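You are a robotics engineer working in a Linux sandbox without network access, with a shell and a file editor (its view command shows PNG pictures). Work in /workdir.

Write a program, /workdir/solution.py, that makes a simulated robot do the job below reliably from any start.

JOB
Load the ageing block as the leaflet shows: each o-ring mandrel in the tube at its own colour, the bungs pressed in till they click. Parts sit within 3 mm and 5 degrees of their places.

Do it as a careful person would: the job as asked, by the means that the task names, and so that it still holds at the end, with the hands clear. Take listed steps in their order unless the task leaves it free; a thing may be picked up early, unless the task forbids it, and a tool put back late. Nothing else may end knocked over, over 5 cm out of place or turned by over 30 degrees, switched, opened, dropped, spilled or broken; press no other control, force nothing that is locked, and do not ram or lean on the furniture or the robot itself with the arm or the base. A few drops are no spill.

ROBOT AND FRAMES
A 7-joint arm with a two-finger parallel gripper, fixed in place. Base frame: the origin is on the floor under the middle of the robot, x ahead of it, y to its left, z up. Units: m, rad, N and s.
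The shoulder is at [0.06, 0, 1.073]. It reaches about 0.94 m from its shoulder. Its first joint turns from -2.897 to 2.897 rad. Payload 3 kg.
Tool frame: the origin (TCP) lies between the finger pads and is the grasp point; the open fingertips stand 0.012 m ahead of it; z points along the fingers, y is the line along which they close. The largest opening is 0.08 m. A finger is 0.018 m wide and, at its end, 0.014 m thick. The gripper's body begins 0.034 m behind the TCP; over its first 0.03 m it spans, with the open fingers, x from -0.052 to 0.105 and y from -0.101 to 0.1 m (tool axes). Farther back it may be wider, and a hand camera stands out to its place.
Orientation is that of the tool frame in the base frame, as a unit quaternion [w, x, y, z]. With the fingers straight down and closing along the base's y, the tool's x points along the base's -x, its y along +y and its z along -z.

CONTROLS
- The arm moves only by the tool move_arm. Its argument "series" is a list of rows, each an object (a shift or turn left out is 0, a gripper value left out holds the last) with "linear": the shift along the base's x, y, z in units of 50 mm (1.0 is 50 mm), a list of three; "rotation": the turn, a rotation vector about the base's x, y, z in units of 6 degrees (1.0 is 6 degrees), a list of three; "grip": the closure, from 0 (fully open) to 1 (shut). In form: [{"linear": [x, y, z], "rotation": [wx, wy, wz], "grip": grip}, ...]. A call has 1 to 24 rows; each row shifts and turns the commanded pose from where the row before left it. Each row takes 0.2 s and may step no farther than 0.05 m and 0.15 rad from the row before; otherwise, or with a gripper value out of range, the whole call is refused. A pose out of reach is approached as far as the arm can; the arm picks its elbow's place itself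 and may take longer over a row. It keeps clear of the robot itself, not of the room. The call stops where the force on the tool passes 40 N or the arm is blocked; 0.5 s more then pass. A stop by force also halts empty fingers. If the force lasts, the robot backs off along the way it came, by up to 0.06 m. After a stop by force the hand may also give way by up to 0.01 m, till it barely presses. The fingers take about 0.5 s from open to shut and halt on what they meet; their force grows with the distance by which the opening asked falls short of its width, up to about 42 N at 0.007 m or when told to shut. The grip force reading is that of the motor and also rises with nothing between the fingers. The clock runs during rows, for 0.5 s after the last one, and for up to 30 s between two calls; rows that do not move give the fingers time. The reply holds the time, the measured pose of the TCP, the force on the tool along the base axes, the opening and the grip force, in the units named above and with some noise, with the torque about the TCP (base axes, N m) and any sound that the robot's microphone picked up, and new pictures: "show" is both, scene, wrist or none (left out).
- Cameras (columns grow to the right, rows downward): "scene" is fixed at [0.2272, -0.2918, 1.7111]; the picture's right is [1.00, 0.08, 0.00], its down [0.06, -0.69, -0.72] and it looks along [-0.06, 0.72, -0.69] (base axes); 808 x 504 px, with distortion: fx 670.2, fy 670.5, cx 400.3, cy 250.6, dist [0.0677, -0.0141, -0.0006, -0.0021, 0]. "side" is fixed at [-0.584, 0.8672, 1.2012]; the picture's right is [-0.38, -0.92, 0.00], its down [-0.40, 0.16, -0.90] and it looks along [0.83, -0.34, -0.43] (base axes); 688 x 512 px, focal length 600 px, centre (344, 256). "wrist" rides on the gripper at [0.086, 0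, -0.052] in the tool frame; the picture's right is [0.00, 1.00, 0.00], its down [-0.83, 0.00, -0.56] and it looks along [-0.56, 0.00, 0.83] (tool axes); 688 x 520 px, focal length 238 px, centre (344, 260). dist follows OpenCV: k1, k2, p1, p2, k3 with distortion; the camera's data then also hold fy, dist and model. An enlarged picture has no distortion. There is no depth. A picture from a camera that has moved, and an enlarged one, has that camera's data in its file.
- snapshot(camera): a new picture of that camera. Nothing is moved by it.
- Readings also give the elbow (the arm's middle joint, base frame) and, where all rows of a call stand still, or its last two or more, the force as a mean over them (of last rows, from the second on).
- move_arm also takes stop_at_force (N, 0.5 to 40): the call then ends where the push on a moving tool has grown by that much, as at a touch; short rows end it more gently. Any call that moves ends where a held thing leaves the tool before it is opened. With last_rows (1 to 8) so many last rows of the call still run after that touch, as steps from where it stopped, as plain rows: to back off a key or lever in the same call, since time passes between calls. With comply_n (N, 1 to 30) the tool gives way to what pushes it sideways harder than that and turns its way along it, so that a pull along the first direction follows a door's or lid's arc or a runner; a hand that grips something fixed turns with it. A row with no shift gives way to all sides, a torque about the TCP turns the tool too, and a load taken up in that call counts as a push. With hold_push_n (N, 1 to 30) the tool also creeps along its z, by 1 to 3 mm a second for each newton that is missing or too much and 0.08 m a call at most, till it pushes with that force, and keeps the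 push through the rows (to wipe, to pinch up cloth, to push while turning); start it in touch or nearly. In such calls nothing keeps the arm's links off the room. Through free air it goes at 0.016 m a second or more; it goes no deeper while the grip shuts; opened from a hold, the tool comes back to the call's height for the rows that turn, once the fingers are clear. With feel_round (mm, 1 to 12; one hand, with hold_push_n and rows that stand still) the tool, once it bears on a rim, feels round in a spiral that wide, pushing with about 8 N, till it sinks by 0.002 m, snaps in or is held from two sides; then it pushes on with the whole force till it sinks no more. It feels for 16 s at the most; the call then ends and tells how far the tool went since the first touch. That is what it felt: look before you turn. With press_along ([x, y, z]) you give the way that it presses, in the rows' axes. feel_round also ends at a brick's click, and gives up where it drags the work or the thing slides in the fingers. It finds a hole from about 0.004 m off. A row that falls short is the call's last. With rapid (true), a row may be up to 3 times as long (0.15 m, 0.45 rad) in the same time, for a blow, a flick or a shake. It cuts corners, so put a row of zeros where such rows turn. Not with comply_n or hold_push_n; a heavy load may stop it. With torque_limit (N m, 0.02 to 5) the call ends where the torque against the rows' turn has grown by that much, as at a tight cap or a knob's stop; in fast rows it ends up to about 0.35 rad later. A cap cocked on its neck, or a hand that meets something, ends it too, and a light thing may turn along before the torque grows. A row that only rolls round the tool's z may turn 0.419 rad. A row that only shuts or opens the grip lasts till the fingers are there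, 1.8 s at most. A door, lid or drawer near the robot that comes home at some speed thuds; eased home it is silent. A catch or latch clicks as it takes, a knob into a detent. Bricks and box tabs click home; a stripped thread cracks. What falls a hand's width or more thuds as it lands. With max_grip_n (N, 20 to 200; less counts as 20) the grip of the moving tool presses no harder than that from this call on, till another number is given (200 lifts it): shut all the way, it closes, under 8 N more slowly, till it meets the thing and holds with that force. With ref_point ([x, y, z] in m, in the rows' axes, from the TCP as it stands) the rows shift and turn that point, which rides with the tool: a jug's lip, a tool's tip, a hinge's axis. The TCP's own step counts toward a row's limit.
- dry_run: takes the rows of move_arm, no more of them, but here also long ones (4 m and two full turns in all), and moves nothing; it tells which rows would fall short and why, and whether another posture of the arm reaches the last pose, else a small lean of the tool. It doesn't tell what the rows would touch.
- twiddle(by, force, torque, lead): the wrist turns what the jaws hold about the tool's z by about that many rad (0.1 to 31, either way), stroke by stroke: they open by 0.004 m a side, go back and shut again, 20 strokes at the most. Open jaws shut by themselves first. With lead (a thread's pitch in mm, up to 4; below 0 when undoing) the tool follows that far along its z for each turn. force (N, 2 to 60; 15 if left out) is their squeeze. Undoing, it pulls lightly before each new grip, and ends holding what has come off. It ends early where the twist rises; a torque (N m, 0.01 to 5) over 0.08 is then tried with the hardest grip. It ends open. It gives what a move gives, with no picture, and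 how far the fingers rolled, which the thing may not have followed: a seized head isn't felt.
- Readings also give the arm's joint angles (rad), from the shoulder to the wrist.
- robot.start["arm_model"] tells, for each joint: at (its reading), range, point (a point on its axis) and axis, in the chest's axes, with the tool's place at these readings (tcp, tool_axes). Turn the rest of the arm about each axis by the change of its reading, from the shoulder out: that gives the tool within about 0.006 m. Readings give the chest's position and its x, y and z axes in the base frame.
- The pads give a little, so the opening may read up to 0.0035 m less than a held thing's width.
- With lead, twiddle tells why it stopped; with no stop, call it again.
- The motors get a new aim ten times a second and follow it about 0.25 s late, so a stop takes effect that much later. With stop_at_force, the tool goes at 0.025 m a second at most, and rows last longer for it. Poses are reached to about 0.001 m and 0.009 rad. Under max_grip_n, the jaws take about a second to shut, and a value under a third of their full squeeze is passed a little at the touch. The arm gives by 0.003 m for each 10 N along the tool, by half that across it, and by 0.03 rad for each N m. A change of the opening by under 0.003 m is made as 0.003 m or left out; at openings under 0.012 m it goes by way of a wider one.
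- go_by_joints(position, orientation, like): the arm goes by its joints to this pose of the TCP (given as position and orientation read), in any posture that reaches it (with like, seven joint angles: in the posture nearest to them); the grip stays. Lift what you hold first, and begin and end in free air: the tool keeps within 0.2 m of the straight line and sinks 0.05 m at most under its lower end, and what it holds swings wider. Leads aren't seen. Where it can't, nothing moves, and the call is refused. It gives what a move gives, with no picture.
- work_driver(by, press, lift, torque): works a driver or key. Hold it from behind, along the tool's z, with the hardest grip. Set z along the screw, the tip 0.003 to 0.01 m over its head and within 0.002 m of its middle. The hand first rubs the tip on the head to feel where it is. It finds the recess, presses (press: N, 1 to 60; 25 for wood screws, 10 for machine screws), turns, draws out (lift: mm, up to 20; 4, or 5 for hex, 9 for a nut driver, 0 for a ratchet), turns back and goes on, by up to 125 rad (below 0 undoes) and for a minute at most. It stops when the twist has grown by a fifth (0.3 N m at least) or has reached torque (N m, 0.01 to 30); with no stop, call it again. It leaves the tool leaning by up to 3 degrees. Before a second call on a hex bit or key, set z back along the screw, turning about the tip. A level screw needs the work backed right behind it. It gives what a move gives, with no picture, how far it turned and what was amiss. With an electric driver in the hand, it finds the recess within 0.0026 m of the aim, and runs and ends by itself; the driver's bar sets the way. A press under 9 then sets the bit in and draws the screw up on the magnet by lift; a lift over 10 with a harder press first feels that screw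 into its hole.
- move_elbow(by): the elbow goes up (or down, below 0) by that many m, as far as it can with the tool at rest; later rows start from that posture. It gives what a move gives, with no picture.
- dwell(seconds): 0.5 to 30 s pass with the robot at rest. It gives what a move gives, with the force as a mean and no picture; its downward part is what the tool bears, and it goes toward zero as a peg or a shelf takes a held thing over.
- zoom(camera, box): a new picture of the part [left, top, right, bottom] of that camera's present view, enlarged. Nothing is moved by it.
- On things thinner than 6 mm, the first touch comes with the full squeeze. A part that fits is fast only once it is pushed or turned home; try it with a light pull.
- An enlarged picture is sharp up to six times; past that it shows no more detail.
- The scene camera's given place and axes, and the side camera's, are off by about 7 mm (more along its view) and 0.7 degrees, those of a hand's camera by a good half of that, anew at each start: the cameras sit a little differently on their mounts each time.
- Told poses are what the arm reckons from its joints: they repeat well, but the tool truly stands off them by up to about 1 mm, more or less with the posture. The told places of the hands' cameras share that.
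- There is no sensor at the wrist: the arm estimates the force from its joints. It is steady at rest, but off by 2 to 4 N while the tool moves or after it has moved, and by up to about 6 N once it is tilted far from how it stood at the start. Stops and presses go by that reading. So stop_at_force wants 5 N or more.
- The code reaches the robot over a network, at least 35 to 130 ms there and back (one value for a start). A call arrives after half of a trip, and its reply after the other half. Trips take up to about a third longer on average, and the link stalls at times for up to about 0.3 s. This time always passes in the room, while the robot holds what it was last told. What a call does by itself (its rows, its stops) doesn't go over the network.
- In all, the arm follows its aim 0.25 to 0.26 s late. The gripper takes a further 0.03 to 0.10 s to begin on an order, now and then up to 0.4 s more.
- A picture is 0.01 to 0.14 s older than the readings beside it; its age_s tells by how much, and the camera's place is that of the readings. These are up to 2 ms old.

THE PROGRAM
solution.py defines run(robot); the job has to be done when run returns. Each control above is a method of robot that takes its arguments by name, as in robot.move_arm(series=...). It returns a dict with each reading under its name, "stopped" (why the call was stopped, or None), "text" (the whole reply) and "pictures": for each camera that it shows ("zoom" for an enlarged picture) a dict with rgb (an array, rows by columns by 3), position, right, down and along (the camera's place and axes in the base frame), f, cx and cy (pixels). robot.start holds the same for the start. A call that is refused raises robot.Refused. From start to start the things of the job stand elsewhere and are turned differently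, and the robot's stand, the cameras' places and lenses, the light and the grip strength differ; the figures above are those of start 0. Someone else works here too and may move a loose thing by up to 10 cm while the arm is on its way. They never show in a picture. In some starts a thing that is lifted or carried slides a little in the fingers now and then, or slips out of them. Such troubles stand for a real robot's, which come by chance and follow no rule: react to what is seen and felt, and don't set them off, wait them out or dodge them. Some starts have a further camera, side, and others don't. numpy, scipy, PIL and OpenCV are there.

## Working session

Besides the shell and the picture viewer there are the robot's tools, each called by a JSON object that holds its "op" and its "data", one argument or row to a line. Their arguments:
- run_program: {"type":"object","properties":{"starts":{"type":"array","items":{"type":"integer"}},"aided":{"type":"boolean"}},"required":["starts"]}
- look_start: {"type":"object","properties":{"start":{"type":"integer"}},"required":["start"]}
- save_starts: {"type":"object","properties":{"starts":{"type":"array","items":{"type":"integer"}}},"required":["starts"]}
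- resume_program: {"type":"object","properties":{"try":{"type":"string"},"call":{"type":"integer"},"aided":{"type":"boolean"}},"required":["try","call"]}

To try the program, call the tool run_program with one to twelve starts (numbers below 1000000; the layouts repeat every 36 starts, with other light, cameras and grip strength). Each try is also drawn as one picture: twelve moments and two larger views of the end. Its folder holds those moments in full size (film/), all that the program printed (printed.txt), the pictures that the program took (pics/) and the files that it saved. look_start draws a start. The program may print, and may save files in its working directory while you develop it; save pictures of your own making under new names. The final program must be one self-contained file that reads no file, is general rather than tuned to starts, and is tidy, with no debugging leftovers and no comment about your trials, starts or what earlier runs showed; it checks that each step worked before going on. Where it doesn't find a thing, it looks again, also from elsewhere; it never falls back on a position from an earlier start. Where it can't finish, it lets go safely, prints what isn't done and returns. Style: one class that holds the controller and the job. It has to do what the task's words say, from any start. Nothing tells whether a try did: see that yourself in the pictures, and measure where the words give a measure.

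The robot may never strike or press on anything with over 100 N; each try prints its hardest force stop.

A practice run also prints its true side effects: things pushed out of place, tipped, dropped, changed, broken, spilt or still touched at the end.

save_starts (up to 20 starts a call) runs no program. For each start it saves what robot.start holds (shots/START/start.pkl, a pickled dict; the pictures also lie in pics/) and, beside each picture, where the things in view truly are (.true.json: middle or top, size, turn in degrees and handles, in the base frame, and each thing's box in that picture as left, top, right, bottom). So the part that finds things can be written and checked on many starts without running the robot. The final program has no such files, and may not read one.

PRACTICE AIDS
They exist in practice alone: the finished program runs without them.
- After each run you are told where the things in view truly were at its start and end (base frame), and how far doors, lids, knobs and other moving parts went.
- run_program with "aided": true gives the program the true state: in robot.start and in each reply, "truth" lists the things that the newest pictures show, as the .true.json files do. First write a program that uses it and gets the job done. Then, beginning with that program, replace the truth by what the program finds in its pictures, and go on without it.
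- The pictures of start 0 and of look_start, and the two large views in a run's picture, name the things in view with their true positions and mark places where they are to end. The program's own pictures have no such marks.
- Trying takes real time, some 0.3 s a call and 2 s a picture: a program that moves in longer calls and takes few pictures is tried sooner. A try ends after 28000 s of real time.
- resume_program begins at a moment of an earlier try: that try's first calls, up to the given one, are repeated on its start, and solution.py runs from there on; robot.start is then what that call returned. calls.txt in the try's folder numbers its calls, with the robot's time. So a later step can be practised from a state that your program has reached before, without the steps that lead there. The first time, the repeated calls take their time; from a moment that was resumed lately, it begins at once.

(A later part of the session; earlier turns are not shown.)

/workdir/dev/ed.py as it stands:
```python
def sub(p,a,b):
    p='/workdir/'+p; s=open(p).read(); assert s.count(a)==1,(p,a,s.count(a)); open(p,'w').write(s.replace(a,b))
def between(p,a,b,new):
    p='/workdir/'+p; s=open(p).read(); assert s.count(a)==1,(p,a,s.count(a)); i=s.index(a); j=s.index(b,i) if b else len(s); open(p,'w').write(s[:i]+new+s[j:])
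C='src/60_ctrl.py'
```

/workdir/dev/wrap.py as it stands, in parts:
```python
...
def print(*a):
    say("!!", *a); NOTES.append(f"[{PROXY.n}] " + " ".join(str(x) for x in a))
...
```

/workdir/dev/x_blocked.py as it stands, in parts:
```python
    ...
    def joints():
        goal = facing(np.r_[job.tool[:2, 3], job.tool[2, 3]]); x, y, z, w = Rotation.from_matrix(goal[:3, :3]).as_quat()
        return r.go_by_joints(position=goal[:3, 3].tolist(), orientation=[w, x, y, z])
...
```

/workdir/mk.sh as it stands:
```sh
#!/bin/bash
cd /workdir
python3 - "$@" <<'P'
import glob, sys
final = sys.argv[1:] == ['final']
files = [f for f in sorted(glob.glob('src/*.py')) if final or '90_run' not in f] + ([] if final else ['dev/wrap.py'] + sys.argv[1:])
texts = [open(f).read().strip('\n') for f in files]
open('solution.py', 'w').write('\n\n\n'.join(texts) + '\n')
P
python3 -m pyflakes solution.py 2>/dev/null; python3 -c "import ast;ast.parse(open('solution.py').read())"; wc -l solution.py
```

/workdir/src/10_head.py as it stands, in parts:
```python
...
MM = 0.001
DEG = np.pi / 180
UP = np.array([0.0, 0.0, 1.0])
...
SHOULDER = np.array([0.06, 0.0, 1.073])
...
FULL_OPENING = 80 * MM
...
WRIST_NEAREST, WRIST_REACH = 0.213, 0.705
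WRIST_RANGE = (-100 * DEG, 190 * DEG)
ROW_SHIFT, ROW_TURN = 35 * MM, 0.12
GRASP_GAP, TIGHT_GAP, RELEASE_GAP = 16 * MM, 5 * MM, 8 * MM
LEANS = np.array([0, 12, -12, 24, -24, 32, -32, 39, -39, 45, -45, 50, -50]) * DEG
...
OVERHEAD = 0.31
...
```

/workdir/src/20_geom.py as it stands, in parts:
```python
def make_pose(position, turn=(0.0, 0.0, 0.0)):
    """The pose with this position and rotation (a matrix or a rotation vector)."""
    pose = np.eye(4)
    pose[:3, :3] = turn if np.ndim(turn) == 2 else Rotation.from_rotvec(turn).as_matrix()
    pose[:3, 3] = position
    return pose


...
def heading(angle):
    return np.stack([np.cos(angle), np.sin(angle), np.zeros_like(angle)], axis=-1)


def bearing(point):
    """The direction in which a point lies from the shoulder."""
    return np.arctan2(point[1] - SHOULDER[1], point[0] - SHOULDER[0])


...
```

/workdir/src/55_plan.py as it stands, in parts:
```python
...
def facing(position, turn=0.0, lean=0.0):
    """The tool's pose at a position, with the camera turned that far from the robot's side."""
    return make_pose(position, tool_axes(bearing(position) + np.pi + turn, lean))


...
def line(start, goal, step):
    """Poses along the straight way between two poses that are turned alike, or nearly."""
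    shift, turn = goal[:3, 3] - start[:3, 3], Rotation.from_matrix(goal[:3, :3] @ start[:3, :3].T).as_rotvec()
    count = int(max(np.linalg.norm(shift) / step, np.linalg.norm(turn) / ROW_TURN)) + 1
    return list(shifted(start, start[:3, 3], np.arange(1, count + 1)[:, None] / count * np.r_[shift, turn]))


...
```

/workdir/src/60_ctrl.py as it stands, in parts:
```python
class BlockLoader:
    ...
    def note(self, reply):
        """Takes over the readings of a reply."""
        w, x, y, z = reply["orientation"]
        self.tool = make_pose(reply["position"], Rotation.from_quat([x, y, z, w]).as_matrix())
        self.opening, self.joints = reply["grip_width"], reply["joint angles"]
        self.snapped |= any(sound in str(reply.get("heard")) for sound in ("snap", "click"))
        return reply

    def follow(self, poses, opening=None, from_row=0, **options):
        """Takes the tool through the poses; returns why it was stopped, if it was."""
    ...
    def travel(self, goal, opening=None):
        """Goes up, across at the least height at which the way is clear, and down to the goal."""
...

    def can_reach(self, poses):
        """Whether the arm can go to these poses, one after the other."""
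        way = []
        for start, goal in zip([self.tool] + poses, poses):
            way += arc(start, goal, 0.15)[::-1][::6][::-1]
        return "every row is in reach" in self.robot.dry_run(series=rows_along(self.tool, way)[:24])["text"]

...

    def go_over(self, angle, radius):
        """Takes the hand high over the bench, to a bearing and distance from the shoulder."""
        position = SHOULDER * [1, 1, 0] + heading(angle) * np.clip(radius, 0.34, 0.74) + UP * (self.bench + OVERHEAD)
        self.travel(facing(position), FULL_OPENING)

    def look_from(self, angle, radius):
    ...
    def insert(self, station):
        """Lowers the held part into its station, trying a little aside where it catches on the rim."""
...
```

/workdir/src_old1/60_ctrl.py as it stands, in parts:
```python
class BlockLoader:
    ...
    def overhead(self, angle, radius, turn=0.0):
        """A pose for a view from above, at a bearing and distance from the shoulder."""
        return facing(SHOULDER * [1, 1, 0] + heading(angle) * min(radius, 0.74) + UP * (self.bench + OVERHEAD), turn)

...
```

View /workdir/shots/217/pics/000_side.png

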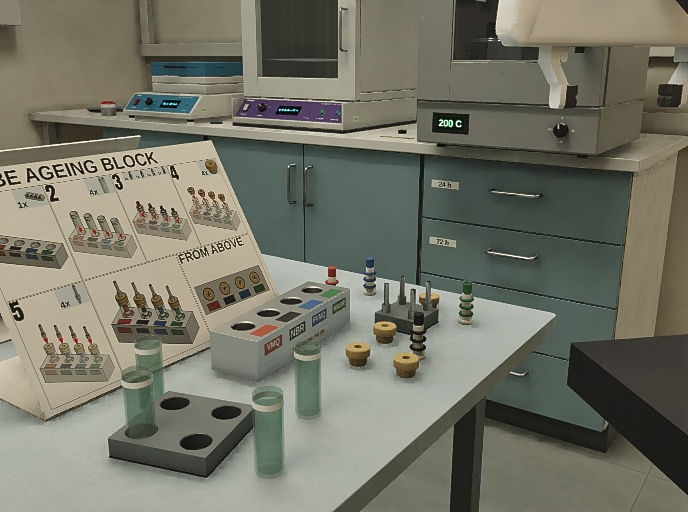

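```bash
cd /workdir && python3 - <<'P'
import sys; sys.path.insert(0,'dev')
from ed import *
sub(C,'''    def can_reach(self, poses):
''','''    def unwind(self):
        """High up, takes an arm whose elbow has swung far aside into its usual posture."""
        if abs(np.prod(np.sin(self.joints[1:3]))) > 0.4 and self.tool[2, 3] > self.bench + 0.25:
            angle = bearing(self.tool[:3, 3])
            goal = facing(self.overhead(angle, 0.5) + UP * 60 * MM)
            x, y, z, w = Rotation.from_matrix(goal[:3, :3]).as_quat().tolist()
            self.note(self.robot.go_by_joints(position=goal[:3, 3].tolist(), orientation=[w, x, y, z],
                                              like=[angle, *USUAL_POSTURE]))

    def can_reach(self, poses):
''')
sub(C,'''    def go_over(self, angle, radius):
        """Takes the hand high over the bench, to a bearing and distance from the shoulder."""
        position = SHOULDER * [1, 1, 0] + heading(angle) * np.clip(radius, 0.34, 0.74) + UP * (self.bench + OVERHEAD)
        self.travel(facing(position), FULL_OPENING)
''','''    def overhead(self, angle, radius):
        """The point high over the bench at a bearing and distance from the shoulder."""
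        return SHOULDER * [1, 1, 0] + heading(angle) * np.clip(radius, 0.34, 0.74) + UP * (self.bench + OVERHEAD)

    def go_over(self, angle, radius):
        self.unwind()
        self.travel(facing(self.overhead(angle, radius)), FULL_OPENING)
''')
sub('src/10_head.py','''WRIST_RANGE = (-100 * DEG, 190 * DEG)
''','''WRIST_RANGE = (-100 * DEG, 190 * DEG)
USUAL_POSTURE = (-0.2, 0.0, 2.2, 0.0, 1.1, 0.0)  # from the second joint on
''')
P
./mk.sh; grep -n "STOP" runs/067_start212/detail.txt | cut -c1-120; awk '/^bung 1/{f=1} f' runs/067_start212/detail.txt | grep -v -E "held#|block#|elbow" | head -70 | cut -c1-170
```

```text
2127 solution.py
48:   STOP 80 stopped in row 4: the held thing left the tool; the commanded pose is now the measured one
177:   STOP 266 stopped in row 4: the force on the tool passed its limit at 48 N (the readings are from after the stop);
243:   STOP 363 stopped in row 10: the force on the tool passed its limit at 40 N (the readings are from after the stop)
282:   STOP 415 stopped in row 2: the force on the tool passed its limit at 46 N (the readings are from after the stop);
bung 1 tilt 0 call 272 t 401.1: at [198. 412. 730.] turn -2 lean 0 hold [ 0.  0. 22.] open 49 plan s 0.6
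   bung#275 0.86 dfoot [ 0.7 -0.9 -0.3] dtop [ 0.7 -0.9 -0.3]
   bung#279 0.72 dfoot [ 0.   0.1 -0.1] dtop [ 0.   0.1 -0.1]
   tube#284 0.50 dfoot [-0.7 -0.9  0. ] dtop [-0.7 -0.9  0. ]
   in: turn -33 foot-seat [-0.4  0.3  8.9] w 0.0316
   pushed: from 5.6 [-1. -2.  7.]
   heard snap call 293
   pushed 25 foot z -1.0 turn 52 snapped True Fmax 22.9
   bung#298 0.90 dfoot [-0.9 -0.3 -0.3] dtop [-0.9 -0.3 -0.3]
bung 2 tilt 0 call 299 t 434.8: at [276. 399. 730.] turn -2 lean 0 hold [ 0.  0. 22.] open 49 plan s 0.4
   bung#302 0.86 dfoot [ 0.1 -0.6 -0.3] dtop [ 0.1 -0.6 -0.3]
   bung#306 0.71 dfoot [ 0.1 -0.2 -0.1] dtop [ 0.1 -0.2 -0.1]
   tube#311 0.54 dfoot [-0.7 -0.9  0. ] dtop [-0.7 -0.9  0. ]
   in: turn -38 foot-seat [-0.3  0.   8.7] w 0.03
   pushed: from 5.6 [-0. -2.  5.]
   heard snap call 320
   pushed 25 foot z -0.1 turn 47 snapped True Fmax 24.2
   bung#325 0.91 dfoot [-0.4 -0.5 -0.4] dtop [-0.4 -0.5 -0.4]
bung 3 tilt 0 call 326 t 469.1: at [177. 564. 730.] turn -8 lean 12 hold [ 0.  0. 24.] open 49 plan s 0.8
   bung#329 0.85 dfoot [ 1.4 -0.3 -0.2] dtop [ 1.4 -0.3 -0.2]
   bung#333 0.74 dfoot [-0.1  0.   0.2] dtop [-0.1  0.   0.2]
   tube#339 0.53 dfoot [-0.3 -0.4  0. ] dtop [-0.2 -0.5  0. ]
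   pushed: from 10.8 [-0.  1.  2.]
   pushed 8 foot z 11.2 turn 48 snapped False Fmax 5.8
   pushed: from 11.1 [-0.  0.  2.]
   pushed 8 foot z 11.1 turn 48 snapped False Fmax 6.2
   in: turn 47 foot-seat [0.1 2.2 6. ] w 0.03
   STOP 363 stopped in row 10: the force on the tool passed its limit at 40 N (the readings are from after the stop); the commanded pose is now the measured one
!! Setback: stopped in row 10: the force on the tool passed its limit at 40 N (the readings are from after the stop); the commanded pose is now the measured one.
   bung#366 0.29 dfoot [-0.3  0.1 -3.8] dtop [-0.3  0.1 -3.8]
   not seated bung 3
!! Setback: the bung isn't seen in its place.
   bung#369 0.50 dfoot [ 0.5 -2.8  2. ] dtop [ 0.5 -2.8  2. ]
bung 3 tilt 0 call 370 t 523.6: at [245. 605. 826.] turn 47 lean 0 hold [ 0.  0. 22.] open 49 plan s 0.5
   bung#374 0.48 dfoot [-0.2 -0.2  0. ] dtop [-0.2 -0.2  0. ]
   bung#378 0.35 dfoot [ 1.  -1.3 -0. ] dtop [ 1.  -1.3 -0. ]
   pushed: from 8.6 [2. 2. 4.]
   pushed 25 foot z 7.3 turn 132 snapped False Fmax 24.8
   upright? 0.28/0 0.32/0 0.36/9 0.57/28
!! Setback: the bung tipped in the tube's mouth.
bench ['tube', 'pipe'] pip:0.69 pip:0.63 pip:0.60 pip:0.55 call 403
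   tube#407 0.29 dfoot [-0.3  0.9  0. ] dtop [-0.3  0.9  0. ]
   tube#411 0.31 dfoot [ 0.1 -1.4 -0. ] dtop [ 0.1 -1.4 -0. ]
   STOP 415 stopped in row 2: the force on the tool passed its limit at 46 N (the readings are from after the stop); the commanded pose is now the measured one
!! Setback: stopped in row 2: the force on the tool passed its limit at 46 N (the readings are from after the stop); the commanded pose is now the measured one.
put down call 415
   rest [252.3 370.3 729.7] tilt 0
   bung#426 0.19 dfoot [-0.5 -1.4 -8.5] dtop [-0.5 -1.3 -8.5]
   not seated bung 3
   bung#430 0.15 dfoot [ 2.3 -2.3 -7.7] dtop [ 2.3 -2.3 -7.7]
   not seated bung 3
   bung#434 0.20 dfoot [-2.6  0.8 -8.2] dtop [-2.6  0.8 -8.2]
   not seated bung 3
   askew bung 0.25 foot-entry [  5.4   3.5 -10.5] tilt 45 middle [251.1 603.3 827.6] s 4.9
bench ['tube', 'pipe'] pip:0.63 pip:0.63 pip:0.59 pip:0.56 call 446
   lead bung 0.8 [260.6 373.  745. ] tilt 70 yaw -148
   lead bung 0.64 [257.6 371.5 741.7] tilt 0 yaw 0
   lead bung 0.62 [260.6 371.5 745. ] tilt 70 yaw -156
   lead bung 0.62 [259.1 376.  745. ] tilt 70 yaw -132
inspect [ -0.1 659.9 729.7] missing [('bung', None)]
   -> False calls 446 454 s 12
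inspect [260.6 373.  729.7] missing [('bung', None)]
   found bung None 0.8 [259.7 373.8 743.5] tilt 68 yaw -145
   -> True calls 454 462 s 13
bung 3 tilt 68 call 463 t 671.1: at [269. 380. 739.] turn -28 lean 24 hold [ 0. -0. 25.] open 49 plan s 1.6
   bung#467 0.91 dfoot [ 0.8 -0.  -0.2] dtop [ 0.7  0.1 -0.2]
   bung#473 0.84 dfoot [0.2 0.  0.6] dtop [0.2 0.  0.5]
   tube#480 0.21 dfoot [ 2.3 -2.1  0. ] dtop [ 2.3 -2.1  0. ]
   tube#484 0.00 dfoot [0. 0. 0.] dtop [0. 0. 0.]
   tube#488 0.30 dfoot [ 0.  -0.7  0. ] dtop [ 0.  -0.7  0. ]
```

{"op": "run_program", "data": {
  "starts": [217,223,224,225,226,227,228,229,230,231,232,233]
}}

```text
start 217: the program ran to its end; ended at 4 s after 8 calls; force stops 0; side effects: none; picture: runs/069_start217/film.png
truly, at the start (base frame, m): ageing block middle [0.256, 0.603, 0.757], turned -40.0 degrees; ageing tube middle [-0.061, 0.652, 0.772], turned 7.0 degrees; ageing tube middle [0.047, 0.599, 0.772], turned 59.0 degrees; ageing tube middle [0.002, 0.779, 0.776], turned 61.0 degrees; ageing tube middle [0.094, 0.776, 0.772], turned 129.0 degrees; o-ring mandrel middle [0.41, 0.512, 0.762], turned 118.0 degrees; o-ring mandrel middle [0.179, 0.432, 0.762], turned -51.0 degrees; o-ring mandrel middle [0.452, 0.439, 0.762], turned -21.0 degrees; o-ring mandrel middle [0.292, 0.323, 0.762], turned 9.0 degrees; vent pipe middle [0.269, 0.414, 0.766], turned 44.0 degrees; vent pipe middle [0.301, 0.381, 0.766], turned 44.0 degrees; vent pipe middle [0.302, 0.446, 0.766], turned 44.0 degrees; vent pipe middle [0.334, 0.413, 0.766], turned 44.0 degrees; bored bung middle [0.174, 0.516, 0.742], turned 101.0 degrees; bored bung middle [0.129, 0.462, 0.742], turned 102.0 degrees; bored bung middle [0.242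, 0.463, 0.742], turned -164.0 degrees
truly, at the end (base frame, m): ageing block middle [0.256, 0.603, 0.757], turned -40.0 degrees; ageing tube middle [-0.061, 0.652, 0.772], turned 7.0 degrees; ageing tube middle [0.047, 0.599, 0.772], turned 59.0 degrees; ageing tube middle [0.002, 0.779, 0.776], turned 61.0 degrees; ageing tube middle [0.094, 0.776, 0.772], turned 129.0 degrees; o-ring mandrel middle [0.41, 0.512, 0.762], turned 118.0 degrees; o-ring mandrel middle [0.179, 0.432, 0.762], turned -51.0 degrees; o-ring mandrel middle [0.452, 0.439, 0.762], turned -21.0 degrees; o-ring mandrel middle [0.292, 0.323, 0.762], turned 9.0 degrees; vent pipe middle [0.269, 0.414, 0.766], turned 44.0 degrees; vent pipe middle [0.301, 0.381, 0.766], turned 44.0 degrees; vent pipe middle [0.302, 0.446, 0.766], turned 44.0 degrees; vent pipe middle [0.334, 0.413, 0.766], turned 44.0 degrees; bored bung middle [0.174, 0.516, 0.742], turned 101.0 degrees; bored bung middle [0.129, 0.462, 0.742], turned 102.0 degrees; bored bung middle [0.242, 0.463, 0.742], turned -164.0 degrees
[0] Setback: it found no way there; nothing moved.
[0] Setback: it found no way there; nothing moved.
[0] Setback: it found no way there; nothing moved.
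[0] Setback: it found no way there; nothing moved.
[0] Setback: it found no way there; nothing moved.
[0] Setback: it found no way there; nothing moved.
[0] Setback: it found no way there; nothing moved.
[0] Setback: it found no way there; nothing moved.
[0] Not done: the red station, from its tube on.
[0] Not done: the black station, from its tube on.
[0] Not done: the blue station, from its tube on.
[0] Not done: the green station, from its tube on.
loaded 0 clicked 0 calls 0 real 7

start 223: the program ran to its end; ended at 729 s after 482 calls; force stops 0; side effects: none; picture: runs/069_start223/film.png
truly, at the start (base frame, m): ageing block middle [0.22, 0.656, 0.757], turned -35.0 degrees; ageing tube middle [-0.111, 0.676, 0.776], turned 57.0 degrees; ageing tube middle [0.083, 0.636, 0.772], turned -141.0 degrees; ageing tube middle [0.013, 0.8, 0.772], turned -176.0 degrees; ageing tube middle [0.082, 0.76, 0.772], turned 91.0 degrees; o-ring mandrel middle [0.338, 0.523, 0.762], turned 89.0 degrees; o-ring mandrel middle [0.261, 0.346, 0.762], turned -27.0 degrees; o-ring mandrel middle [0.344, 0.36, 0.762], turned 130.0 degrees; o-ring mandrel middle [0.244, 0.284, 0.762], turned -74.0 degrees; vent pipe middle [0.374, 0.46, 0.766], turned 26.0 degrees; vent pipe middle [0.395, 0.418, 0.766], turned 26.0 degrees; vent pipe middle [0.416, 0.48, 0.766], turned 26.0 degrees; vent pipe middle [0.436, 0.439, 0.766], turned 26.0 degrees; bored bung middle [0.045, 0.557, 0.742], turned 81.0 degrees; bored bung middle [0.12, 0.527, 0.742], turned -110.0 degrees; bored bung middle [0.24, 0.484, 0.742], turned 175.0 degrees
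truly, at the end (base frame, m): ageing block middle [0.22, 0.656, 0.757], turned -35.0 degrees; ageing tube middle [0.202, 0.679, 0.787], turned 177.0 degrees; ageing tube middle [0.155, 0.712, 0.787], turned -63.0 degrees; ageing tube middle [0.296, 0.614, 0.787], turned -82.0 degrees; ageing tube middle [0.248, 0.647, 0.787], turned 173.0 degrees; o-ring mandrel middle [0.154, 0.712, 0.781], turned -113.0 degrees; o-ring mandrel middle [0.202, 0.679, 0.781], turned 100.0 degrees; o-ring mandrel middle [0.249, 0.647, 0.781], turned -128.0 degrees; o-ring mandrel middle [0.295, 0.615, 0.781], turned 4.0 degrees; vent pipe middle [0.155, 0.713, 0.856], turned 25.0 degrees; vent pipe middle [0.202, 0.679, 0.856], turned 48.0 degrees; vent pipe middle [0.248, 0.647, 0.856], turned 25.0 degrees; vent pipe middle [0.295, 0.615, 0.856], turned 38.0 degrees; bored bung middle [0.296, 0.614, 0.83], turned -172.0 degrees; bored bung middle [0.248, 0.647, 0.83], turned -7.0 degrees; bored bung middle [0.155, 0.712, 0.83], turned -63.0 degrees
[231] Setback: the bung slipped out of the fingers.
[364] Setback: the pipe slipped out of the fingers.
loaded 16 clicked 4 calls 482 real 912

start 224: the program ran to its end; ended at 623 s after 435 calls; force stops 0; side effects: none; picture: runs/069_start224/film.png
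truly, at the start (base frame, m): ageing block middle [0.687, 0.324, 0.757], turned -119.0 degrees; ageing tube middle [0.517, 0.533, 0.772], turned -43.0 degrees; ageing tube middle [0.485, 0.605, 0.772], turned -101.0 degrees; ageing tube middle [0.573, 0.659, 0.772], turned -94.0 degrees; ageing tube middle [0.683, 0.505, 0.776], turned -3.0 degrees; o-ring mandrel middle [0.743, 0.069, 0.762], turned -94.0 degrees; o-ring mandrel middle [0.523, 0.07, 0.762], turned 132.0 degrees; o-ring mandrel middle [0.743, 0.01, 0.762], turned 11.0 degrees; o-ring mandrel middle [0.559, 0.019, 0.762], turned 108.0 degrees; vent pipe middle [0.572, 0.173, 0.766], turned 0.0 degrees; vent pipe middle [0.572, 0.127, 0.766], turned 0.0 degrees; vent pipe middle [0.618, 0.173, 0.766], turned 0.0 degrees; vent pipe middle [0.618, 0.127, 0.766], turned 0.0 degrees; bored bung middle [0.474, 0.42, 0.742], turned 80.0 degrees; bored bung middle [0.538, 0.449, 0.742], turned -19.0 degrees; bored bung middle [0.533, 0.287, 0.742], turned -72.0 degrees
truly, at the end (base frame, m): ageing block middle [0.687, 0.324, 0.757], turned -119.0 degrees; ageing tube middle [0.737, 0.394, 0.787], turned 25.0 degrees; ageing tube middle [0.709, 0.345, 0.787], turned -63.0 degrees; ageing tube middle [0.653, 0.245, 0.787], turned -75.0 degrees; ageing tube middle [0.681, 0.295, 0.787], turned -144.0 degrees; o-ring mandrel middle [0.736, 0.394, 0.781], turned 83.0 degrees; o-ring mandrel middle [0.708, 0.345, 0.781], turned -178.0 degrees; o-ring mandrel middle [0.681, 0.294, 0.781], turned -114.0 degrees; o-ring mandrel middle [0.653, 0.246, 0.781], turned 128.0 degrees; vent pipe middle [0.737, 0.393, 0.856], turned -117.0 degrees; vent pipe middle [0.708, 0.345, 0.856], turned -23.0 degrees;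 vent pipe middle [0.653, 0.245, 0.856], turned -27.0 degrees; vent pipe middle [0.681, 0.296, 0.856], turned -55.0 degrees; bored bung middle [0.681, 0.295, 0.83], turned -54.0 degrees; bored bung middle [0.709, 0.345, 0.83], turned 27.0 degrees; bored bung middle [0.653, 0.245, 0.83], turned 15.0 degrees

loaded 16 clicked 4 calls 435 real 882

start 225: the program ran to its end; ended at 1425 s after 903 calls; force stops 0; side effects: ab rings3 on the floor; picture: runs/069_start225/film.png
truly, at the start (base frame, m): ageing block middle [0.632, 0.249, 0.757], turned -118.0 degrees; ageing tube middle [0.458, 0.514, 0.772], turned -28.0 degrees; ageing tube middle [0.494, 0.346, 0.772], turned -132.0 degrees; ageing tube middle [0.645, 0.642, 0.772], turned -14.0 degrees; ageing tube middle [0.591, 0.432, 0.776], turned 6.0 degrees; o-ring mandrel middle [0.466, -0.03, 0.762], turned 66.0 degrees; o-ring mandrel middle [0.422, 0.066, 0.762], turned -81.0 degrees; o-ring mandrel middle [0.527, -0.056, 0.762], turned 127.0 degrees; o-ring mandrel middle [0.476, -0.119, 0.762], turned -165.0 degrees; vent pipe middle [0.592, 0.066, 0.766], turned -13.0 degrees; vent pipe middle [0.582, 0.022, 0.766], turned -13.0 degrees; vent pipe middle [0.637, 0.056, 0.766], turned -13.0 degrees; vent pipe middle [0.627, 0.011, 0.766], turned -13.0 degrees; bored bung middle [0.499, 0.26, 0.742], turned 150.0 degrees; bored bung middle [0.433, 0.32, 0.742], turned 170.0 degrees; bored bung middle [0.51, 0.094, 0.742], turned -1.0 degrees
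truly, at the end (base frame, m): ageing block middle [0.632, 0.249, 0.757], turned -118.0 degrees; ageing tube middle [0.627, 0.219, 0.787], turned -66.0 degrees; ageing tube middle [0.653, 0.269, 0.787], turned -99.0 degrees; ageing tube middle [0.6, 0.169, 0.787], turned -52.0 degrees; ageing tube middle [0.68, 0.32, 0.787], turned 43.0 degrees; o-ring mandrel middle [0.68, 0.321, 0.781], turned 147.0 degrees; o-ring mandrel middle [0.654, 0.269, 0.781], turned -43.0 degrees; o-ring mandrel middle [0.626, 0.219, 0.781], turned 112.0 degrees; o-ring mandrel middle [0.741, 0.382, 0.011], turned -142.0 degrees; vent pipe middle [0.679, 0.32, 0.856], turned -55.0 degrees; vent pipe middle [0.654, 0.27, 0.856], turned -25.0 degrees; vent pipe middle [0.637, 0.056, 0.766], turned -13.0 degrees; vent pipe middle [0.626, 0.22, 0.856], turned -55.0 degrees; bored bung middle [0.499, 0.26, 0.742], turned 150.0 degrees; bored bung middle [0.68, 0.32, 0.83], turned -137.0 degrees; bored bung middle [0.653, 0.269, 0.83], turned 81.0 degrees
[102] Setback: the tube slipped out of the fingers.
[224] Setback: the mandrel slipped out of the fingers.
[314] Setback: no mandrel is to be seen.
[401] Setback: no mandrel is to be seen.
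[493] Setback: no mandrel is to be seen.
[569] Setback: no mandrel is to be seen.
[663] Setback: no mandrel is to be seen.
[753] Setback: no mandrel is to be seen.
[903] Not done: the green station, from its mandrel on.
loaded 13 clicked 3 calls 903 real 1379

start 226: the program ran to its end; ended at 591 s after 410 calls; force stops 0; side effects: none; picture: runs/069_start226/film.png
truly, at the start (base frame, m): ageing block middle [0.166, 0.63, 0.757], turned -25.0 degrees; ageing tube middle [-0.205, 0.72, 0.772], turned -78.0 degrees; ageing tube middle [-0.184, 0.616, 0.772], turned 54.0 degrees; ageing tube middle [0.009, 0.726, 0.772], turned 153.0 degrees; ageing tube middle [-0.043, 0.673, 0.776], turned 42.0 degrees; o-ring mandrel middle [0.331, 0.413, 0.762], turned 10.0 degrees; o-ring mandrel middle [0.202, 0.377, 0.762], turned -81.0 degrees; o-ring mandrel middle [0.321, 0.35, 0.762], turned 21.0 degrees; o-ring mandrel middle [0.308, 0.294, 0.762], turned 56.0 degrees; vent pipe middle [0.256, 0.494, 0.766], turned 22.0 degrees; vent pipe middle [0.273, 0.452, 0.766], turned 22.0 degrees; vent pipe middle [0.298, 0.512, 0.766], turned 22.0 degrees; vent pipe middle [0.316, 0.469, 0.766], turned 22.0 degrees; bored bung middle [0.001, 0.593, 0.742], turned -78.0 degrees; bored bung middle [0.027, 0.477, 0.742], turned -10.0 degrees; bored bung middle [0.085, 0.525, 0.742], turned 178.0 degrees
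truly, at the end (base frame, m): ageing block middle [0.167, 0.63, 0.757], turned -25.0 degrees; ageing tube middle [0.248, 0.602, 0.787], turned -53.0 degrees; ageing tube middle [0.145, 0.651, 0.787], turned 180.0 degrees; ageing tube middle [0.197, 0.626, 0.787], turned -110.0 degrees; ageing tube middle [0.093, 0.675, 0.787], turned 112.0 degrees; o-ring mandrel middle [0.093, 0.676, 0.781], turned 116.0 degrees; o-ring mandrel middle [0.144, 0.651, 0.781], turned 50.0 degrees; o-ring mandrel middle [0.197, 0.626, 0.781], turned 121.0 degrees; o-ring mandrel middle [0.248, 0.603, 0.781], turned 102.0 degrees; vent pipe middle [0.092, 0.675, 0.856], turned 35.0 degrees; vent pipe middle [0.145, 0.651, 0.856], turned 39.0 degrees; vent pipe middle [0.196, 0.626, 0.856], turned 25.0 degrees; vent pipe middle [0.248, 0.602, 0.856], turned 31.0 degrees; bored bung middle [0.248, 0.602, 0.83], turned 37.0 degrees; bored bung middle [0.145, 0.651, 0.83], turned 180.0 degrees; bored bung middle [0.093, 0.675, 0.83], turned -158.0 degrees

loaded 16 clicked 4 calls 410 real 787

start 227: the program ran to its end; ended at 622 s after 433 calls; force stops 0; side effects: none; picture: runs/069_start227/film.png
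truly, at the start (base frame, m): ageing block middle [0.731, 0.227, 0.757], turned -85.0 degrees; ageing tube middle [0.611, 0.597, 0.772], turned -107.0 degrees; ageing tube middle [0.476, 0.49, 0.772], turned 15.0 degrees; ageing tube middle [0.746, 0.548, 0.772], turned 100.0 degrees; ageing tube middle [0.535, 0.345, 0.772], turned 122.0 degrees; o-ring mandrel middle [0.75, 0.043, 0.762], turned 166.0 degrees; o-ring mandrel middle [0.559, -0.029, 0.762], turned -69.0 degrees; o-ring mandrel middle [0.654, -0.069, 0.762], turned 23.0 degrees; o-ring mandrel middle [0.487, -0.068, 0.762], turned 75.0 degrees; vent pipe middle [0.572, 0.073, 0.766], turned 0.0 degrees; vent pipe middle [0.572, 0.027, 0.766], turned 0.0 degrees; vent pipe middle [0.618, 0.073, 0.766], turned 0.0 degrees; vent pipe middle [0.618, 0.027, 0.766], turned 0.0 degrees; bored bung middle [0.527, 0.28, 0.742], turned -130.0 degrees; bored bung middle [0.589, 0.193, 0.742], turned -75.0 degrees; bored bung middle [0.498, 0.162, 0.742], turned -66.0 degrees
truly, at the end (base frame, m): ageing block middle [0.731, 0.227, 0.757], turned -85.0 degrees; ageing tube middle [0.743, 0.199, 0.787], turned -22.0 degrees; ageing tube middle [0.732, 0.313, 0.787], turned 31.0 degrees; ageing tube middle [0.748, 0.143, 0.787], turned -173.0 degrees; ageing tube middle [0.738, 0.256, 0.787], turned -22.0 degrees; o-ring mandrel middle [0.733, 0.313, 0.781], turned 151.0 degrees; o-ring mandrel middle [0.737, 0.255, 0.781], turned 143.0 degrees; o-ring mandrel middle [0.742, 0.2, 0.781], turned 128.0 degrees; o-ring mandrel middle [0.748, 0.143, 0.781], turned 171.0 degrees; vent pipe middle [0.732, 0.313, 0.856], turned -25.0 degrees; vent pipe middle [0.738, 0.256, 0.856], turned 20.0 degrees; vent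 pipe middle [0.742, 0.2, 0.856], turned -34.0 degrees; vent pipe middle [0.748, 0.143, 0.856], turned 11.0 degrees; bored bung middle [0.743, 0.199, 0.83], turned -22.0 degrees; bored bung middle [0.732, 0.313, 0.83], turned -59.0 degrees; bored bung middle [0.738, 0.256, 0.83], turned 68.0 degrees
[256] Setback: the bung tipped in the tube's mouth.
loaded 16 clicked 4 calls 433 real 832

start 228: the program ran to its end; ended at 584 s after 421 calls; force stops 0; side effects: none; picture: runs/069_start228/film.png
truly, at the start (base frame, m): ageing block middle [0.31, 0.566, 0.757], turned -22.0 degrees; ageing tube middle [-0.06, 0.671, 0.772], turned 123.0 degrees; ageing tube middle [0.008, 0.528, 0.772], turned 161.0 degrees; ageing tube middle [0.19, 0.689, 0.772], turned 27.0 degrees; ageing tube middle [0.149, 0.653, 0.772], turned -109.0 degrees; o-ring mandrel middle [0.426, 0.273, 0.762], turned -80.0 degrees; o-ring mandrel middle [0.266, 0.291, 0.762], turned 50.0 degrees; o-ring mandrel middle [0.511, 0.418, 0.762], turned -37.0 degrees; o-ring mandrel middle [0.354, 0.233, 0.762], turned 114.0 degrees; vent pipe middle [0.357, 0.378, 0.766], turned 35.0 degrees; vent pipe middle [0.384, 0.34, 0.766], turned 35.0 degrees; vent pipe middle [0.395, 0.404, 0.766], turned 35.0 degrees; vent pipe middle [0.421, 0.367, 0.766], turned 35.0 degrees; bored bung middle [0.095, 0.46, 0.742], turned 39.0 degrees; bored bung middle [0.172, 0.491, 0.742], turned -173.0 degrees; bored bung middle [0.267, 0.435, 0.742], turned 168.0 degrees
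truly, at the end (base frame, m): ageing block middle [0.31, 0.566, 0.757], turned -22.0 degrees; ageing tube middle [0.235, 0.606, 0.787], turned 157.0 degrees; ageing tube middle [0.34, 0.564, 0.787], turned -42.0 degrees; ageing tube middle [0.288, 0.585, 0.787], turned 127.0 degrees; ageing tube middle [0.393, 0.542, 0.787], turned 8.0 degrees; o-ring mandrel middle [0.234, 0.606, 0.781], turned -30.0 degrees; o-ring mandrel middle [0.288, 0.585, 0.781], turned 131.0 degrees; o-ring mandrel middle [0.34, 0.564, 0.781], turned 138.0 degrees; o-ring mandrel middle [0.393, 0.542, 0.781], turned -116.0 degrees; vent pipe middle [0.235, 0.606, 0.856], turned 33.0 degrees; vent pipe middle [0.288, 0.586, 0.856], turned 55.0 degrees; vent pipe middle [0.34, 0.564, 0.856], turned 15.0 degrees; vent pipe middle [0.393, 0.542, 0.856], turned 45.0 degrees; bored bung middle [0.34, 0.564, 0.83], turned -132.0 degrees; bored bung middle [0.288, 0.585, 0.83], turned -53.0 degrees; bored bung middle [0.393, 0.542, 0.83], turned 8.0 degrees

loaded 16 clicked 4 calls 421 real 816

start 229: the program ran to its end; ended at 562 s after 403 calls; force stops 0; side effects: none; picture: runs/069_start229/film.png
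truly, at the start (base frame, m): ageing block middle [0.566, -0.311, 0.757], turned -146.0 degrees; ageing tube middle [0.727, 0.073, 0.772], turned 63.0 degrees; ageing tube middle [0.576, 0.034, 0.772], turned -74.0 degrees; ageing tube middle [0.617, 0.075, 0.772], turned 61.0 degrees; ageing tube middle [0.596, -0.112, 0.772], turned 47.0 degrees; o-ring mandrel middle [0.417, -0.507, 0.762], turned 115.0 degrees; o-ring mandrel middle [0.281, -0.291, 0.762], turned -38.0 degrees; o-ring mandrel middle [0.263, -0.373, 0.762], turned 33.0 degrees; o-ring mandrel middle [0.302, -0.439, 0.762], turned 156.0 degrees; vent pipe middle [0.366, -0.236, 0.766], turned -47.0 degrees; vent pipe middle [0.333, -0.268, 0.766], turned -47.0 degrees; vent pipe middle [0.398, -0.27, 0.766], turned -47.0 degrees; vent pipe middle [0.364, -0.301, 0.766], turned -47.0 degrees; bored bung middle [0.474, -0.097, 0.742], turned 109.0 degrees; bored bung middle [0.539, -0.174, 0.742], turned 8.0 degrees; bored bung middle [0.412, -0.172, 0.742], turned -175.0 degrees
truly, at the end (base frame, m): ageing block middle [0.566, -0.311, 0.757], turned -146.0 degrees; ageing tube middle [0.548, -0.335, 0.787], turned 142.0 degrees; ageing tube middle [0.5, -0.366, 0.787], turned -67.0 degrees; ageing tube middle [0.595, -0.302, 0.787], turned 98.0 degrees; ageing tube middle [0.642, -0.27, 0.787], turned 98.0 degrees; o-ring mandrel middle [0.641, -0.27, 0.781], turned -145.0 degrees; o-ring mandrel middle [0.596, -0.302, 0.781], turned 11.0 degrees; o-ring mandrel middle [0.548, -0.334, 0.781], turned 138.0 degrees; o-ring mandrel middle [0.499, -0.366, 0.781], turned -168.0 degrees; vent pipe middle [0.642, -0.27, 0.856], turned -85.0 degrees; vent pipe middle [0.594, -0.302, 0.856],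 turned -50.0 degrees; vent pipe middle [0.547, -0.334, 0.856], turned -80.0 degrees; vent pipe middle [0.5, -0.366, 0.856], turned -61.0 degrees; bored bung middle [0.595, -0.302, 0.83], turned -172.0 degrees; bored bung middle [0.642, -0.27, 0.83], turned 98.0 degrees; bored bung middle [0.548, -0.335, 0.83], turned -38.0 degrees

loaded 16 clicked 4 calls 403 real 775

start 230: the program ran to its end; ended at 637 s after 449 calls; force stops 0; side effects: none; picture: runs/069_start230/film.png
truly, at the start (base frame, m): ageing block middle [0.283, 0.643, 0.757], turned -43.0 degrees; ageing tube middle [-0.063, 0.659, 0.772], turned -180.0 degrees; ageing tube middle [0.073, 0.632, 0.776], turned 41.0 degrees; ageing tube middle [0.096, 0.846, 0.772], turned -72.0 degrees; ageing tube middle [0.121, 0.674, 0.776], turned 41.0 degrees; o-ring mandrel middle [0.372, 0.465, 0.762], turned 26.0 degrees; o-ring mandrel middle [0.461, 0.321, 0.762], turned -64.0 degrees; o-ring mandrel middle [0.48, 0.367, 0.762], turned -43.0 degrees; o-ring mandrel middle [0.293, 0.316, 0.762], turned 121.0 degrees; vent pipe middle [0.279, 0.401, 0.766], turned 46.0 degrees; vent pipe middle [0.312, 0.369, 0.766], turned 46.0 degrees; vent pipe middle [0.311, 0.434, 0.766], turned 46.0 degrees; vent pipe middle [0.344, 0.402, 0.766], turned 46.0 degrees; bored bung middle [0.136, 0.583, 0.742], turned -131.0 degrees; bored bung middle [0.195, 0.526, 0.742], turned -67.0 degrees; bored bung middle [0.207, 0.413, 0.742], turned 52.0 degrees
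truly, at the end (base frame, m): ageing block middle [0.283, 0.643, 0.757], turned -43.0 degrees; ageing tube middle [0.227, 0.707, 0.787], turned -164.0 degrees; ageing tube middle [0.269, 0.668, 0.787], turned -127.0 degrees; ageing tube middle [0.352, 0.591, 0.787], turned -8.0 degrees; ageing tube middle [0.31, 0.63, 0.787], turned 96.0 degrees; o-ring mandrel middle [0.226, 0.706, 0.781], turned 85.0 degrees; o-ring mandrel middle [0.269, 0.668, 0.781], turned 129.0 degrees; o-ring mandrel middle [0.309, 0.63, 0.781], turned 12.0 degrees; o-ring mandrel middle [0.351, 0.592, 0.781], turned -175.0 degrees; vent pipe middle [0.31, 0.629, 0.856], turned 15.0 degrees; vent pipe middle [0.351, 0.591, 0.856], turned 45.0 degrees; vent pipe middle [0.226, 0.707, 0.856], turned 25.0 degrees; vent pipe middle [0.269, 0.668, 0.856], turned 56.0 degrees; bored bung middle [0.269, 0.668, 0.83], turned 143.0 degrees; bored bung middle [0.227, 0.707, 0.83], turned 16.0 degrees; bored bung middle [0.31, 0.63, 0.83], turned -174.0 degrees
[197] Setback: a bung isn't where it was.
loaded 16 clicked 4 calls 449 real 859

start 231: the program ran to its end; ended at 567 s after 402 calls; force stops 0; side effects: none; picture: runs/069_start231/film.png
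truly, at the start (base frame, m): ageing block middle [0.626, 0.322, 0.757], turned -107.0 degrees; ageing tube middle [0.365, 0.658, 0.772], turned -162.0 degrees; ageing tube middle [0.442, 0.498, 0.776], turned 5.0 degrees; ageing tube middle [0.442, 0.671, 0.772], turned 97.0 degrees; ageing tube middle [0.629, 0.55, 0.772], turned 89.0 degrees; o-ring mandrel middle [0.673, 0.07, 0.762], turned 16.0 degrees; o-ring mandrel middle [0.411, 0.178, 0.762], turned -149.0 degrees; o-ring mandrel middle [0.6, 0.018, 0.762], turned 156.0 degrees; o-ring mandrel middle [0.482, 0.008, 0.762], turned 7.0 degrees; vent pipe middle [0.503, 0.142, 0.766], turned -11.0 degrees; vent pipe middle [0.494, 0.097, 0.766], turned -11.0 degrees; vent pipe middle [0.548, 0.133, 0.766], turned -11.0 degrees; vent pipe middle [0.539, 0.088, 0.766], turned -11.0 degrees; bored bung middle [0.391, 0.424, 0.742], turned -99.0 degrees; bored bung middle [0.459, 0.384, 0.742], turned 105.0 degrees; bored bung middle [0.412, 0.325, 0.742], turned -13.0 degrees
truly, at the end (base frame, m): ageing block middle [0.626, 0.322, 0.757], turned -107.0 degrees; ageing tube middle [0.643, 0.346, 0.787], turned -120.0 degrees; ageing tube middle [0.659, 0.401, 0.787], turned 48.0 degrees; ageing tube middle [0.626, 0.291, 0.787], turned 92.0 degrees; ageing tube middle [0.61, 0.237, 0.787], turned -133.0 degrees; o-ring mandrel middle [0.66, 0.401, 0.781], turned 108.0 degrees; o-ring mandrel middle [0.642, 0.347, 0.781], turned -88.0 degrees; o-ring mandrel middle [0.626, 0.292, 0.781], turned 171.0 degrees; o-ring mandrel middle [0.609, 0.238, 0.781], turned 179.0 degrees; vent pipe middle [0.659, 0.401, 0.856], turned -45.0 degrees; vent pipe middle [0.643, 0.346, 0.856], turned -15.0 degrees;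 vent pipe middle [0.626, 0.291, 0.856], turned -42.0 degrees; vent pipe middle [0.609, 0.237, 0.856], turned -16.0 degrees; bored bung middle [0.659, 0.401, 0.83], turned -42.0 degrees; bored bung middle [0.626, 0.291, 0.83], turned -178.0 degrees; bored bung middle [0.643, 0.346, 0.83], turned 60.0 degrees

loaded 16 clicked 4 calls 402 real 805

start 232: the program ran to its end; ended at 598 s after 422 calls; force stops 0; side effects: none; picture: runs/069_start232/film.png
truly, at the start (base frame, m): ageing block middle [0.631, 0.307, 0.757], turned -82.0 degrees; ageing tube middle [0.38, 0.595, 0.772], turned -58.0 degrees; ageing tube middle [0.448, 0.518, 0.776], turned 0.0 degrees; ageing tube middle [0.546, 0.656, 0.772], turned -89.0 degrees; ageing tube middle [0.571, 0.532, 0.772], turned 98.0 degrees; o-ring mandrel middle [0.417, 0.126, 0.762], turned -53.0 degrees; o-ring mandrel middle [0.474, 0.133, 0.762], turned 52.0 degrees; o-ring mandrel middle [0.595, 0.031, 0.762], turned -133.0 degrees; o-ring mandrel middle [0.516, 0.033, 0.762], turned -17.0 degrees; vent pipe middle [0.572, 0.138, 0.766], turned 10.0 degrees; vent pipe middle [0.579, 0.093, 0.766], turned 10.0 degrees; vent pipe middle [0.617, 0.146, 0.766], turned 10.0 degrees; vent pipe middle [0.625, 0.1, 0.766], turned 10.0 degrees; bored bung middle [0.41, 0.355, 0.742], turned 157.0 degrees; bored bung middle [0.486, 0.341, 0.742], turned 58.0 degrees; bored bung middle [0.492, 0.414, 0.742], turned -161.0 degrees
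truly, at the end (base frame, m): ageing block middle [0.632, 0.307, 0.757], turned -82.0 degrees; ageing tube middle [0.629, 0.393, 0.787], turned -22.0 degrees; ageing tube middle [0.636, 0.336, 0.787], turned 95.0 degrees; ageing tube middle [0.651, 0.224, 0.787], turned 10.0 degrees; ageing tube middle [0.644, 0.28, 0.787], turned -112.0 degrees; o-ring mandrel middle [0.628, 0.393, 0.781], turned 30.0 degrees; o-ring mandrel middle [0.637, 0.336, 0.781], turned 110.0 degrees; o-ring mandrel middle [0.645, 0.28, 0.781], turned 46.0 degrees; o-ring mandrel middle [0.651, 0.224, 0.781], turned 130.0 degrees; vent pipe middle [0.629, 0.393, 0.856], turned -25.0 degrees; vent pipe middle [0.636, 0.336, 0.856], turned 20.0 degrees; vent pipe middle [0.645, 0.28, 0.856], turned -25.0 degrees; vent pipe middle [0.651, 0.224, 0.856], turned 5.0 degrees; bored bung middle [0.644, 0.28, 0.83], turned -22.0 degrees; bored bung middle [0.629, 0.393, 0.83], turned 158.0 degrees; bored bung middle [0.651, 0.224, 0.83], turned 10.0 degrees

loaded 16 clicked 4 calls 422 real 863

start 233: the program ran to its end; ended at 555 s after 397 calls; force stops 0; side effects: none; picture: runs/069_start233/film.png
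truly, at the start (base frame, m): ageing block middle [0.592, -0.168, 0.757], turned -133.0 degrees; ageing tube middle [0.781, 0.165, 0.772], turned 26.0 degrees; ageing tube middle [0.598, 0.145, 0.772], turned -73.0 degrees; ageing tube middle [0.814, 0.052, 0.772], turned 5.0 degrees; ageing tube middle [0.767, -0.023, 0.772], turned 121.0 degrees; o-ring mandrel middle [0.447, -0.236, 0.762], turned -38.0 degrees; o-ring mandrel middle [0.213, -0.227, 0.762], turned -146.0 degrees; o-ring mandrel middle [0.438, -0.29, 0.762], turned -174.0 degrees; o-ring mandrel middle [0.272, -0.212, 0.762], turned 1.0 degrees; vent pipe middle [0.418, -0.124, 0.766], turned -36.0 degrees; vent pipe middle [0.391, -0.161, 0.766], turned -36.0 degrees; vent pipe middle [0.455, -0.151, 0.766], turned -36.0 degrees; vent pipe middle [0.428, -0.188, 0.766], turned -36.0 degrees; bored bung middle [0.526, 0.058, 0.742], turned 68.0 degrees; bored bung middle [0.72, -0.068, 0.742], turned 68.0 degrees; bored bung middle [0.519, -0.089, 0.742], turned -104.0 degrees
truly, at the end (base frame, m): ageing block middle [0.592, -0.168, 0.757], turned -133.0 degrees; ageing tube middle [0.618, -0.153, 0.787], turned 108.0 degrees; ageing tube middle [0.579, -0.195, 0.787], turned 2.0 degrees; ageing tube middle [0.54, -0.237, 0.787], turned 82.0 degrees; ageing tube middle [0.656, -0.112, 0.787], turned 142.0 degrees; o-ring mandrel middle [0.656, -0.112, 0.781], turned 5.0 degrees; o-ring mandrel middle [0.617, -0.154, 0.781], turned 0.0 degrees; o-ring mandrel middle [0.578, -0.195, 0.781], turned -95.0 degrees; o-ring mandrel middle [0.54, -0.238, 0.781], turned 107.0 degrees; vent pipe middle [0.579, -0.195, 0.856], turned -67.0 degrees; vent pipe middle [0.54, -0.236, 0.856], turned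 -37.0 degrees; vent pipe middle [0.657, -0.112, 0.856], turned -69.0 degrees; vent pipe middle [0.618, -0.153, 0.856], turned -41.0 degrees; bored bung middle [0.656, -0.112, 0.83], turned 142.0 degrees; bored bung middle [0.54, -0.237, 0.83], turned 82.0 degrees; bored bung middle [0.579, -0.195, 0.83], turned 2.0 degrees

loaded 16 clicked 4 calls 397 real 744
```

```bash
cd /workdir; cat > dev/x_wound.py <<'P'
def EXPERIMENT(job):
    np.set_printoptions(precision=2, suppress=True)
    def show(tag, r=None): print(tag, np.array(job.joints), job.tool[:3, 3].round(3).tolist(), "" if r is None else [f"{k}: {v}"[:110] for k, v in r.items() if "reach" in k or (k == "stopped" and v)])
    show("start")
    show("elbow", job.note(job.robot.move_elbow(by=0.1)))
    angle = bearing(job.tool[:3, 3])
    for d in (0.05, 0.05, 0.05):
        job.follow(line(job.tool, make_pose(heading(angle) * d) @ job.tool, 20 * MM)); show("out")
        show("elbow", job.note(job.robot.move_elbow(by=0.1)))
    for a, r in ((angle, 0.55), (angle - 0.5, 0.55)):
        goal = facing(job.overhead(a, r) + UP * 60 * MM)
        x, y, z, w = Rotation.from_matrix(goal[:3, :3]).as_quat().tolist()
        try: show("joints", job.note(job.robot.go_by_joints(position=goal[:3, 3].tolist(), orientation=[w, x, y, z], like=[a, *USUAL_POSTURE])))
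        except job.robot.Refused as e: print("refused", e)
P
./mk.sh dev/x_wound.py
```

```text
2143 solution.py
```

{"op": "run_program", "data": {
  "starts": [217]
}}

```text
start 217: the program ran to its end; ended at 8 s after 9 calls; force stops 0; side effects: none; picture: runs/070_start217/film.png
truly, at the start (base frame, m): ageing block middle [0.256, 0.603, 0.757], turned -40.0 degrees; ageing tube middle [-0.061, 0.652, 0.772], turned 7.0 degrees; ageing tube middle [0.047, 0.599, 0.772], turned 59.0 degrees; ageing tube middle [0.002, 0.779, 0.776], turned 61.0 degrees; ageing tube middle [0.094, 0.776, 0.772], turned 129.0 degrees; o-ring mandrel middle [0.41, 0.512, 0.762], turned 118.0 degrees; o-ring mandrel middle [0.179, 0.432, 0.762], turned -51.0 degrees; o-ring mandrel middle [0.452, 0.439, 0.762], turned -21.0 degrees; o-ring mandrel middle [0.292, 0.323, 0.762], turned 9.0 degrees; vent pipe middle [0.269, 0.414, 0.766], turned 44.0 degrees; vent pipe middle [0.301, 0.381, 0.766], turned 44.0 degrees; vent pipe middle [0.302, 0.446, 0.766], turned 44.0 degrees; vent pipe middle [0.334, 0.413, 0.766], turned 44.0 degrees; bored bung middle [0.174, 0.516, 0.742], turned 101.0 degrees; bored bung middle [0.129, 0.462, 0.742], turned 102.0 degrees; bored bung middle [0.242, 0.463, 0.742], turned -164.0 degrees
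truly, at the end (base frame, m): ageing block middle [0.256, 0.603, 0.757], turned -40.0 degrees; ageing tube middle [-0.061, 0.652, 0.772], turned 7.0 degrees; ageing tube middle [0.047, 0.599, 0.772], turned 59.0 degrees; ageing tube middle [0.002, 0.779, 0.776], turned 61.0 degrees; ageing tube middle [0.094, 0.776, 0.772], turned 129.0 degrees; o-ring mandrel middle [0.41, 0.512, 0.762], turned 118.0 degrees; o-ring mandrel middle [0.179, 0.432, 0.762], turned -51.0 degrees; o-ring mandrel middle [0.452, 0.439, 0.762], turned -21.0 degrees; o-ring mandrel middle [0.292, 0.323, 0.762], turned 9.0 degrees; vent pipe middle [0.269, 0.414, 0.766], turned 44.0 degrees; vent pipe middle [0.301, 0.381, 0.766], turned 44.0 degrees; vent pipe middle [0.302, 0.446, 0.766], turned 44.0 degrees; vent pipe middle [0.334, 0.413, 0.766], turned 44.0 degrees; bored bung middle [0.174, 0.516, 0.742], turned 101.0 degrees; bored bung middle [0.129, 0.462, 0.742], turned 102.0 degrees; bored bung middle [0.242, 0.463, 0.742], turned -164.0 degrees
[0] start [ 0.95 -0.72  0.96  2.36  0.59  1.3   1.59] [-0.153, 0.375, 1.098] 
[1] elbow [ 0.95 -0.72  0.96  2.36  0.59  1.3   1.59] [-0.153, 0.375, 1.098] ['out of reach, approached as far as the arm can: row 1']
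[2] out [ 0.56 -0.93  1.19  2.18  0.84  1.47  1.44] [-0.178, 0.419, 1.097] 
[3] elbow [ 0.57 -0.93  1.19  2.18  0.84  1.47  1.44] [-0.178, 0.418, 1.097] ['out of reach, approached as far as the arm can: row 1']
[4] out [ 0.37 -0.97  1.3   2.    0.92  1.53  1.44] [-0.202, 0.462, 1.097] 
[5] elbow [ 0.37 -0.97  1.3   2.    0.92  1.53  1.44] [-0.202, 0.462, 1.097] ['out of reach, approached as far as the arm can: row 1']
[6] out [ 0.21 -0.94  1.42  1.83  0.93  1.54  1.49] [-0.226, 0.505, 1.097] 
[7] elbow [ 0.21 -0.94  1.42  1.83  0.93  1.54  1.49] [-0.226, 0.505, 1.097] ['out of reach, approached as far as the arm can: row 1']
[7] refused it found no way there; nothing moved
[7] refused it found no way there; nothing moved
loaded 0 clicked 0 calls 7 real 6
```

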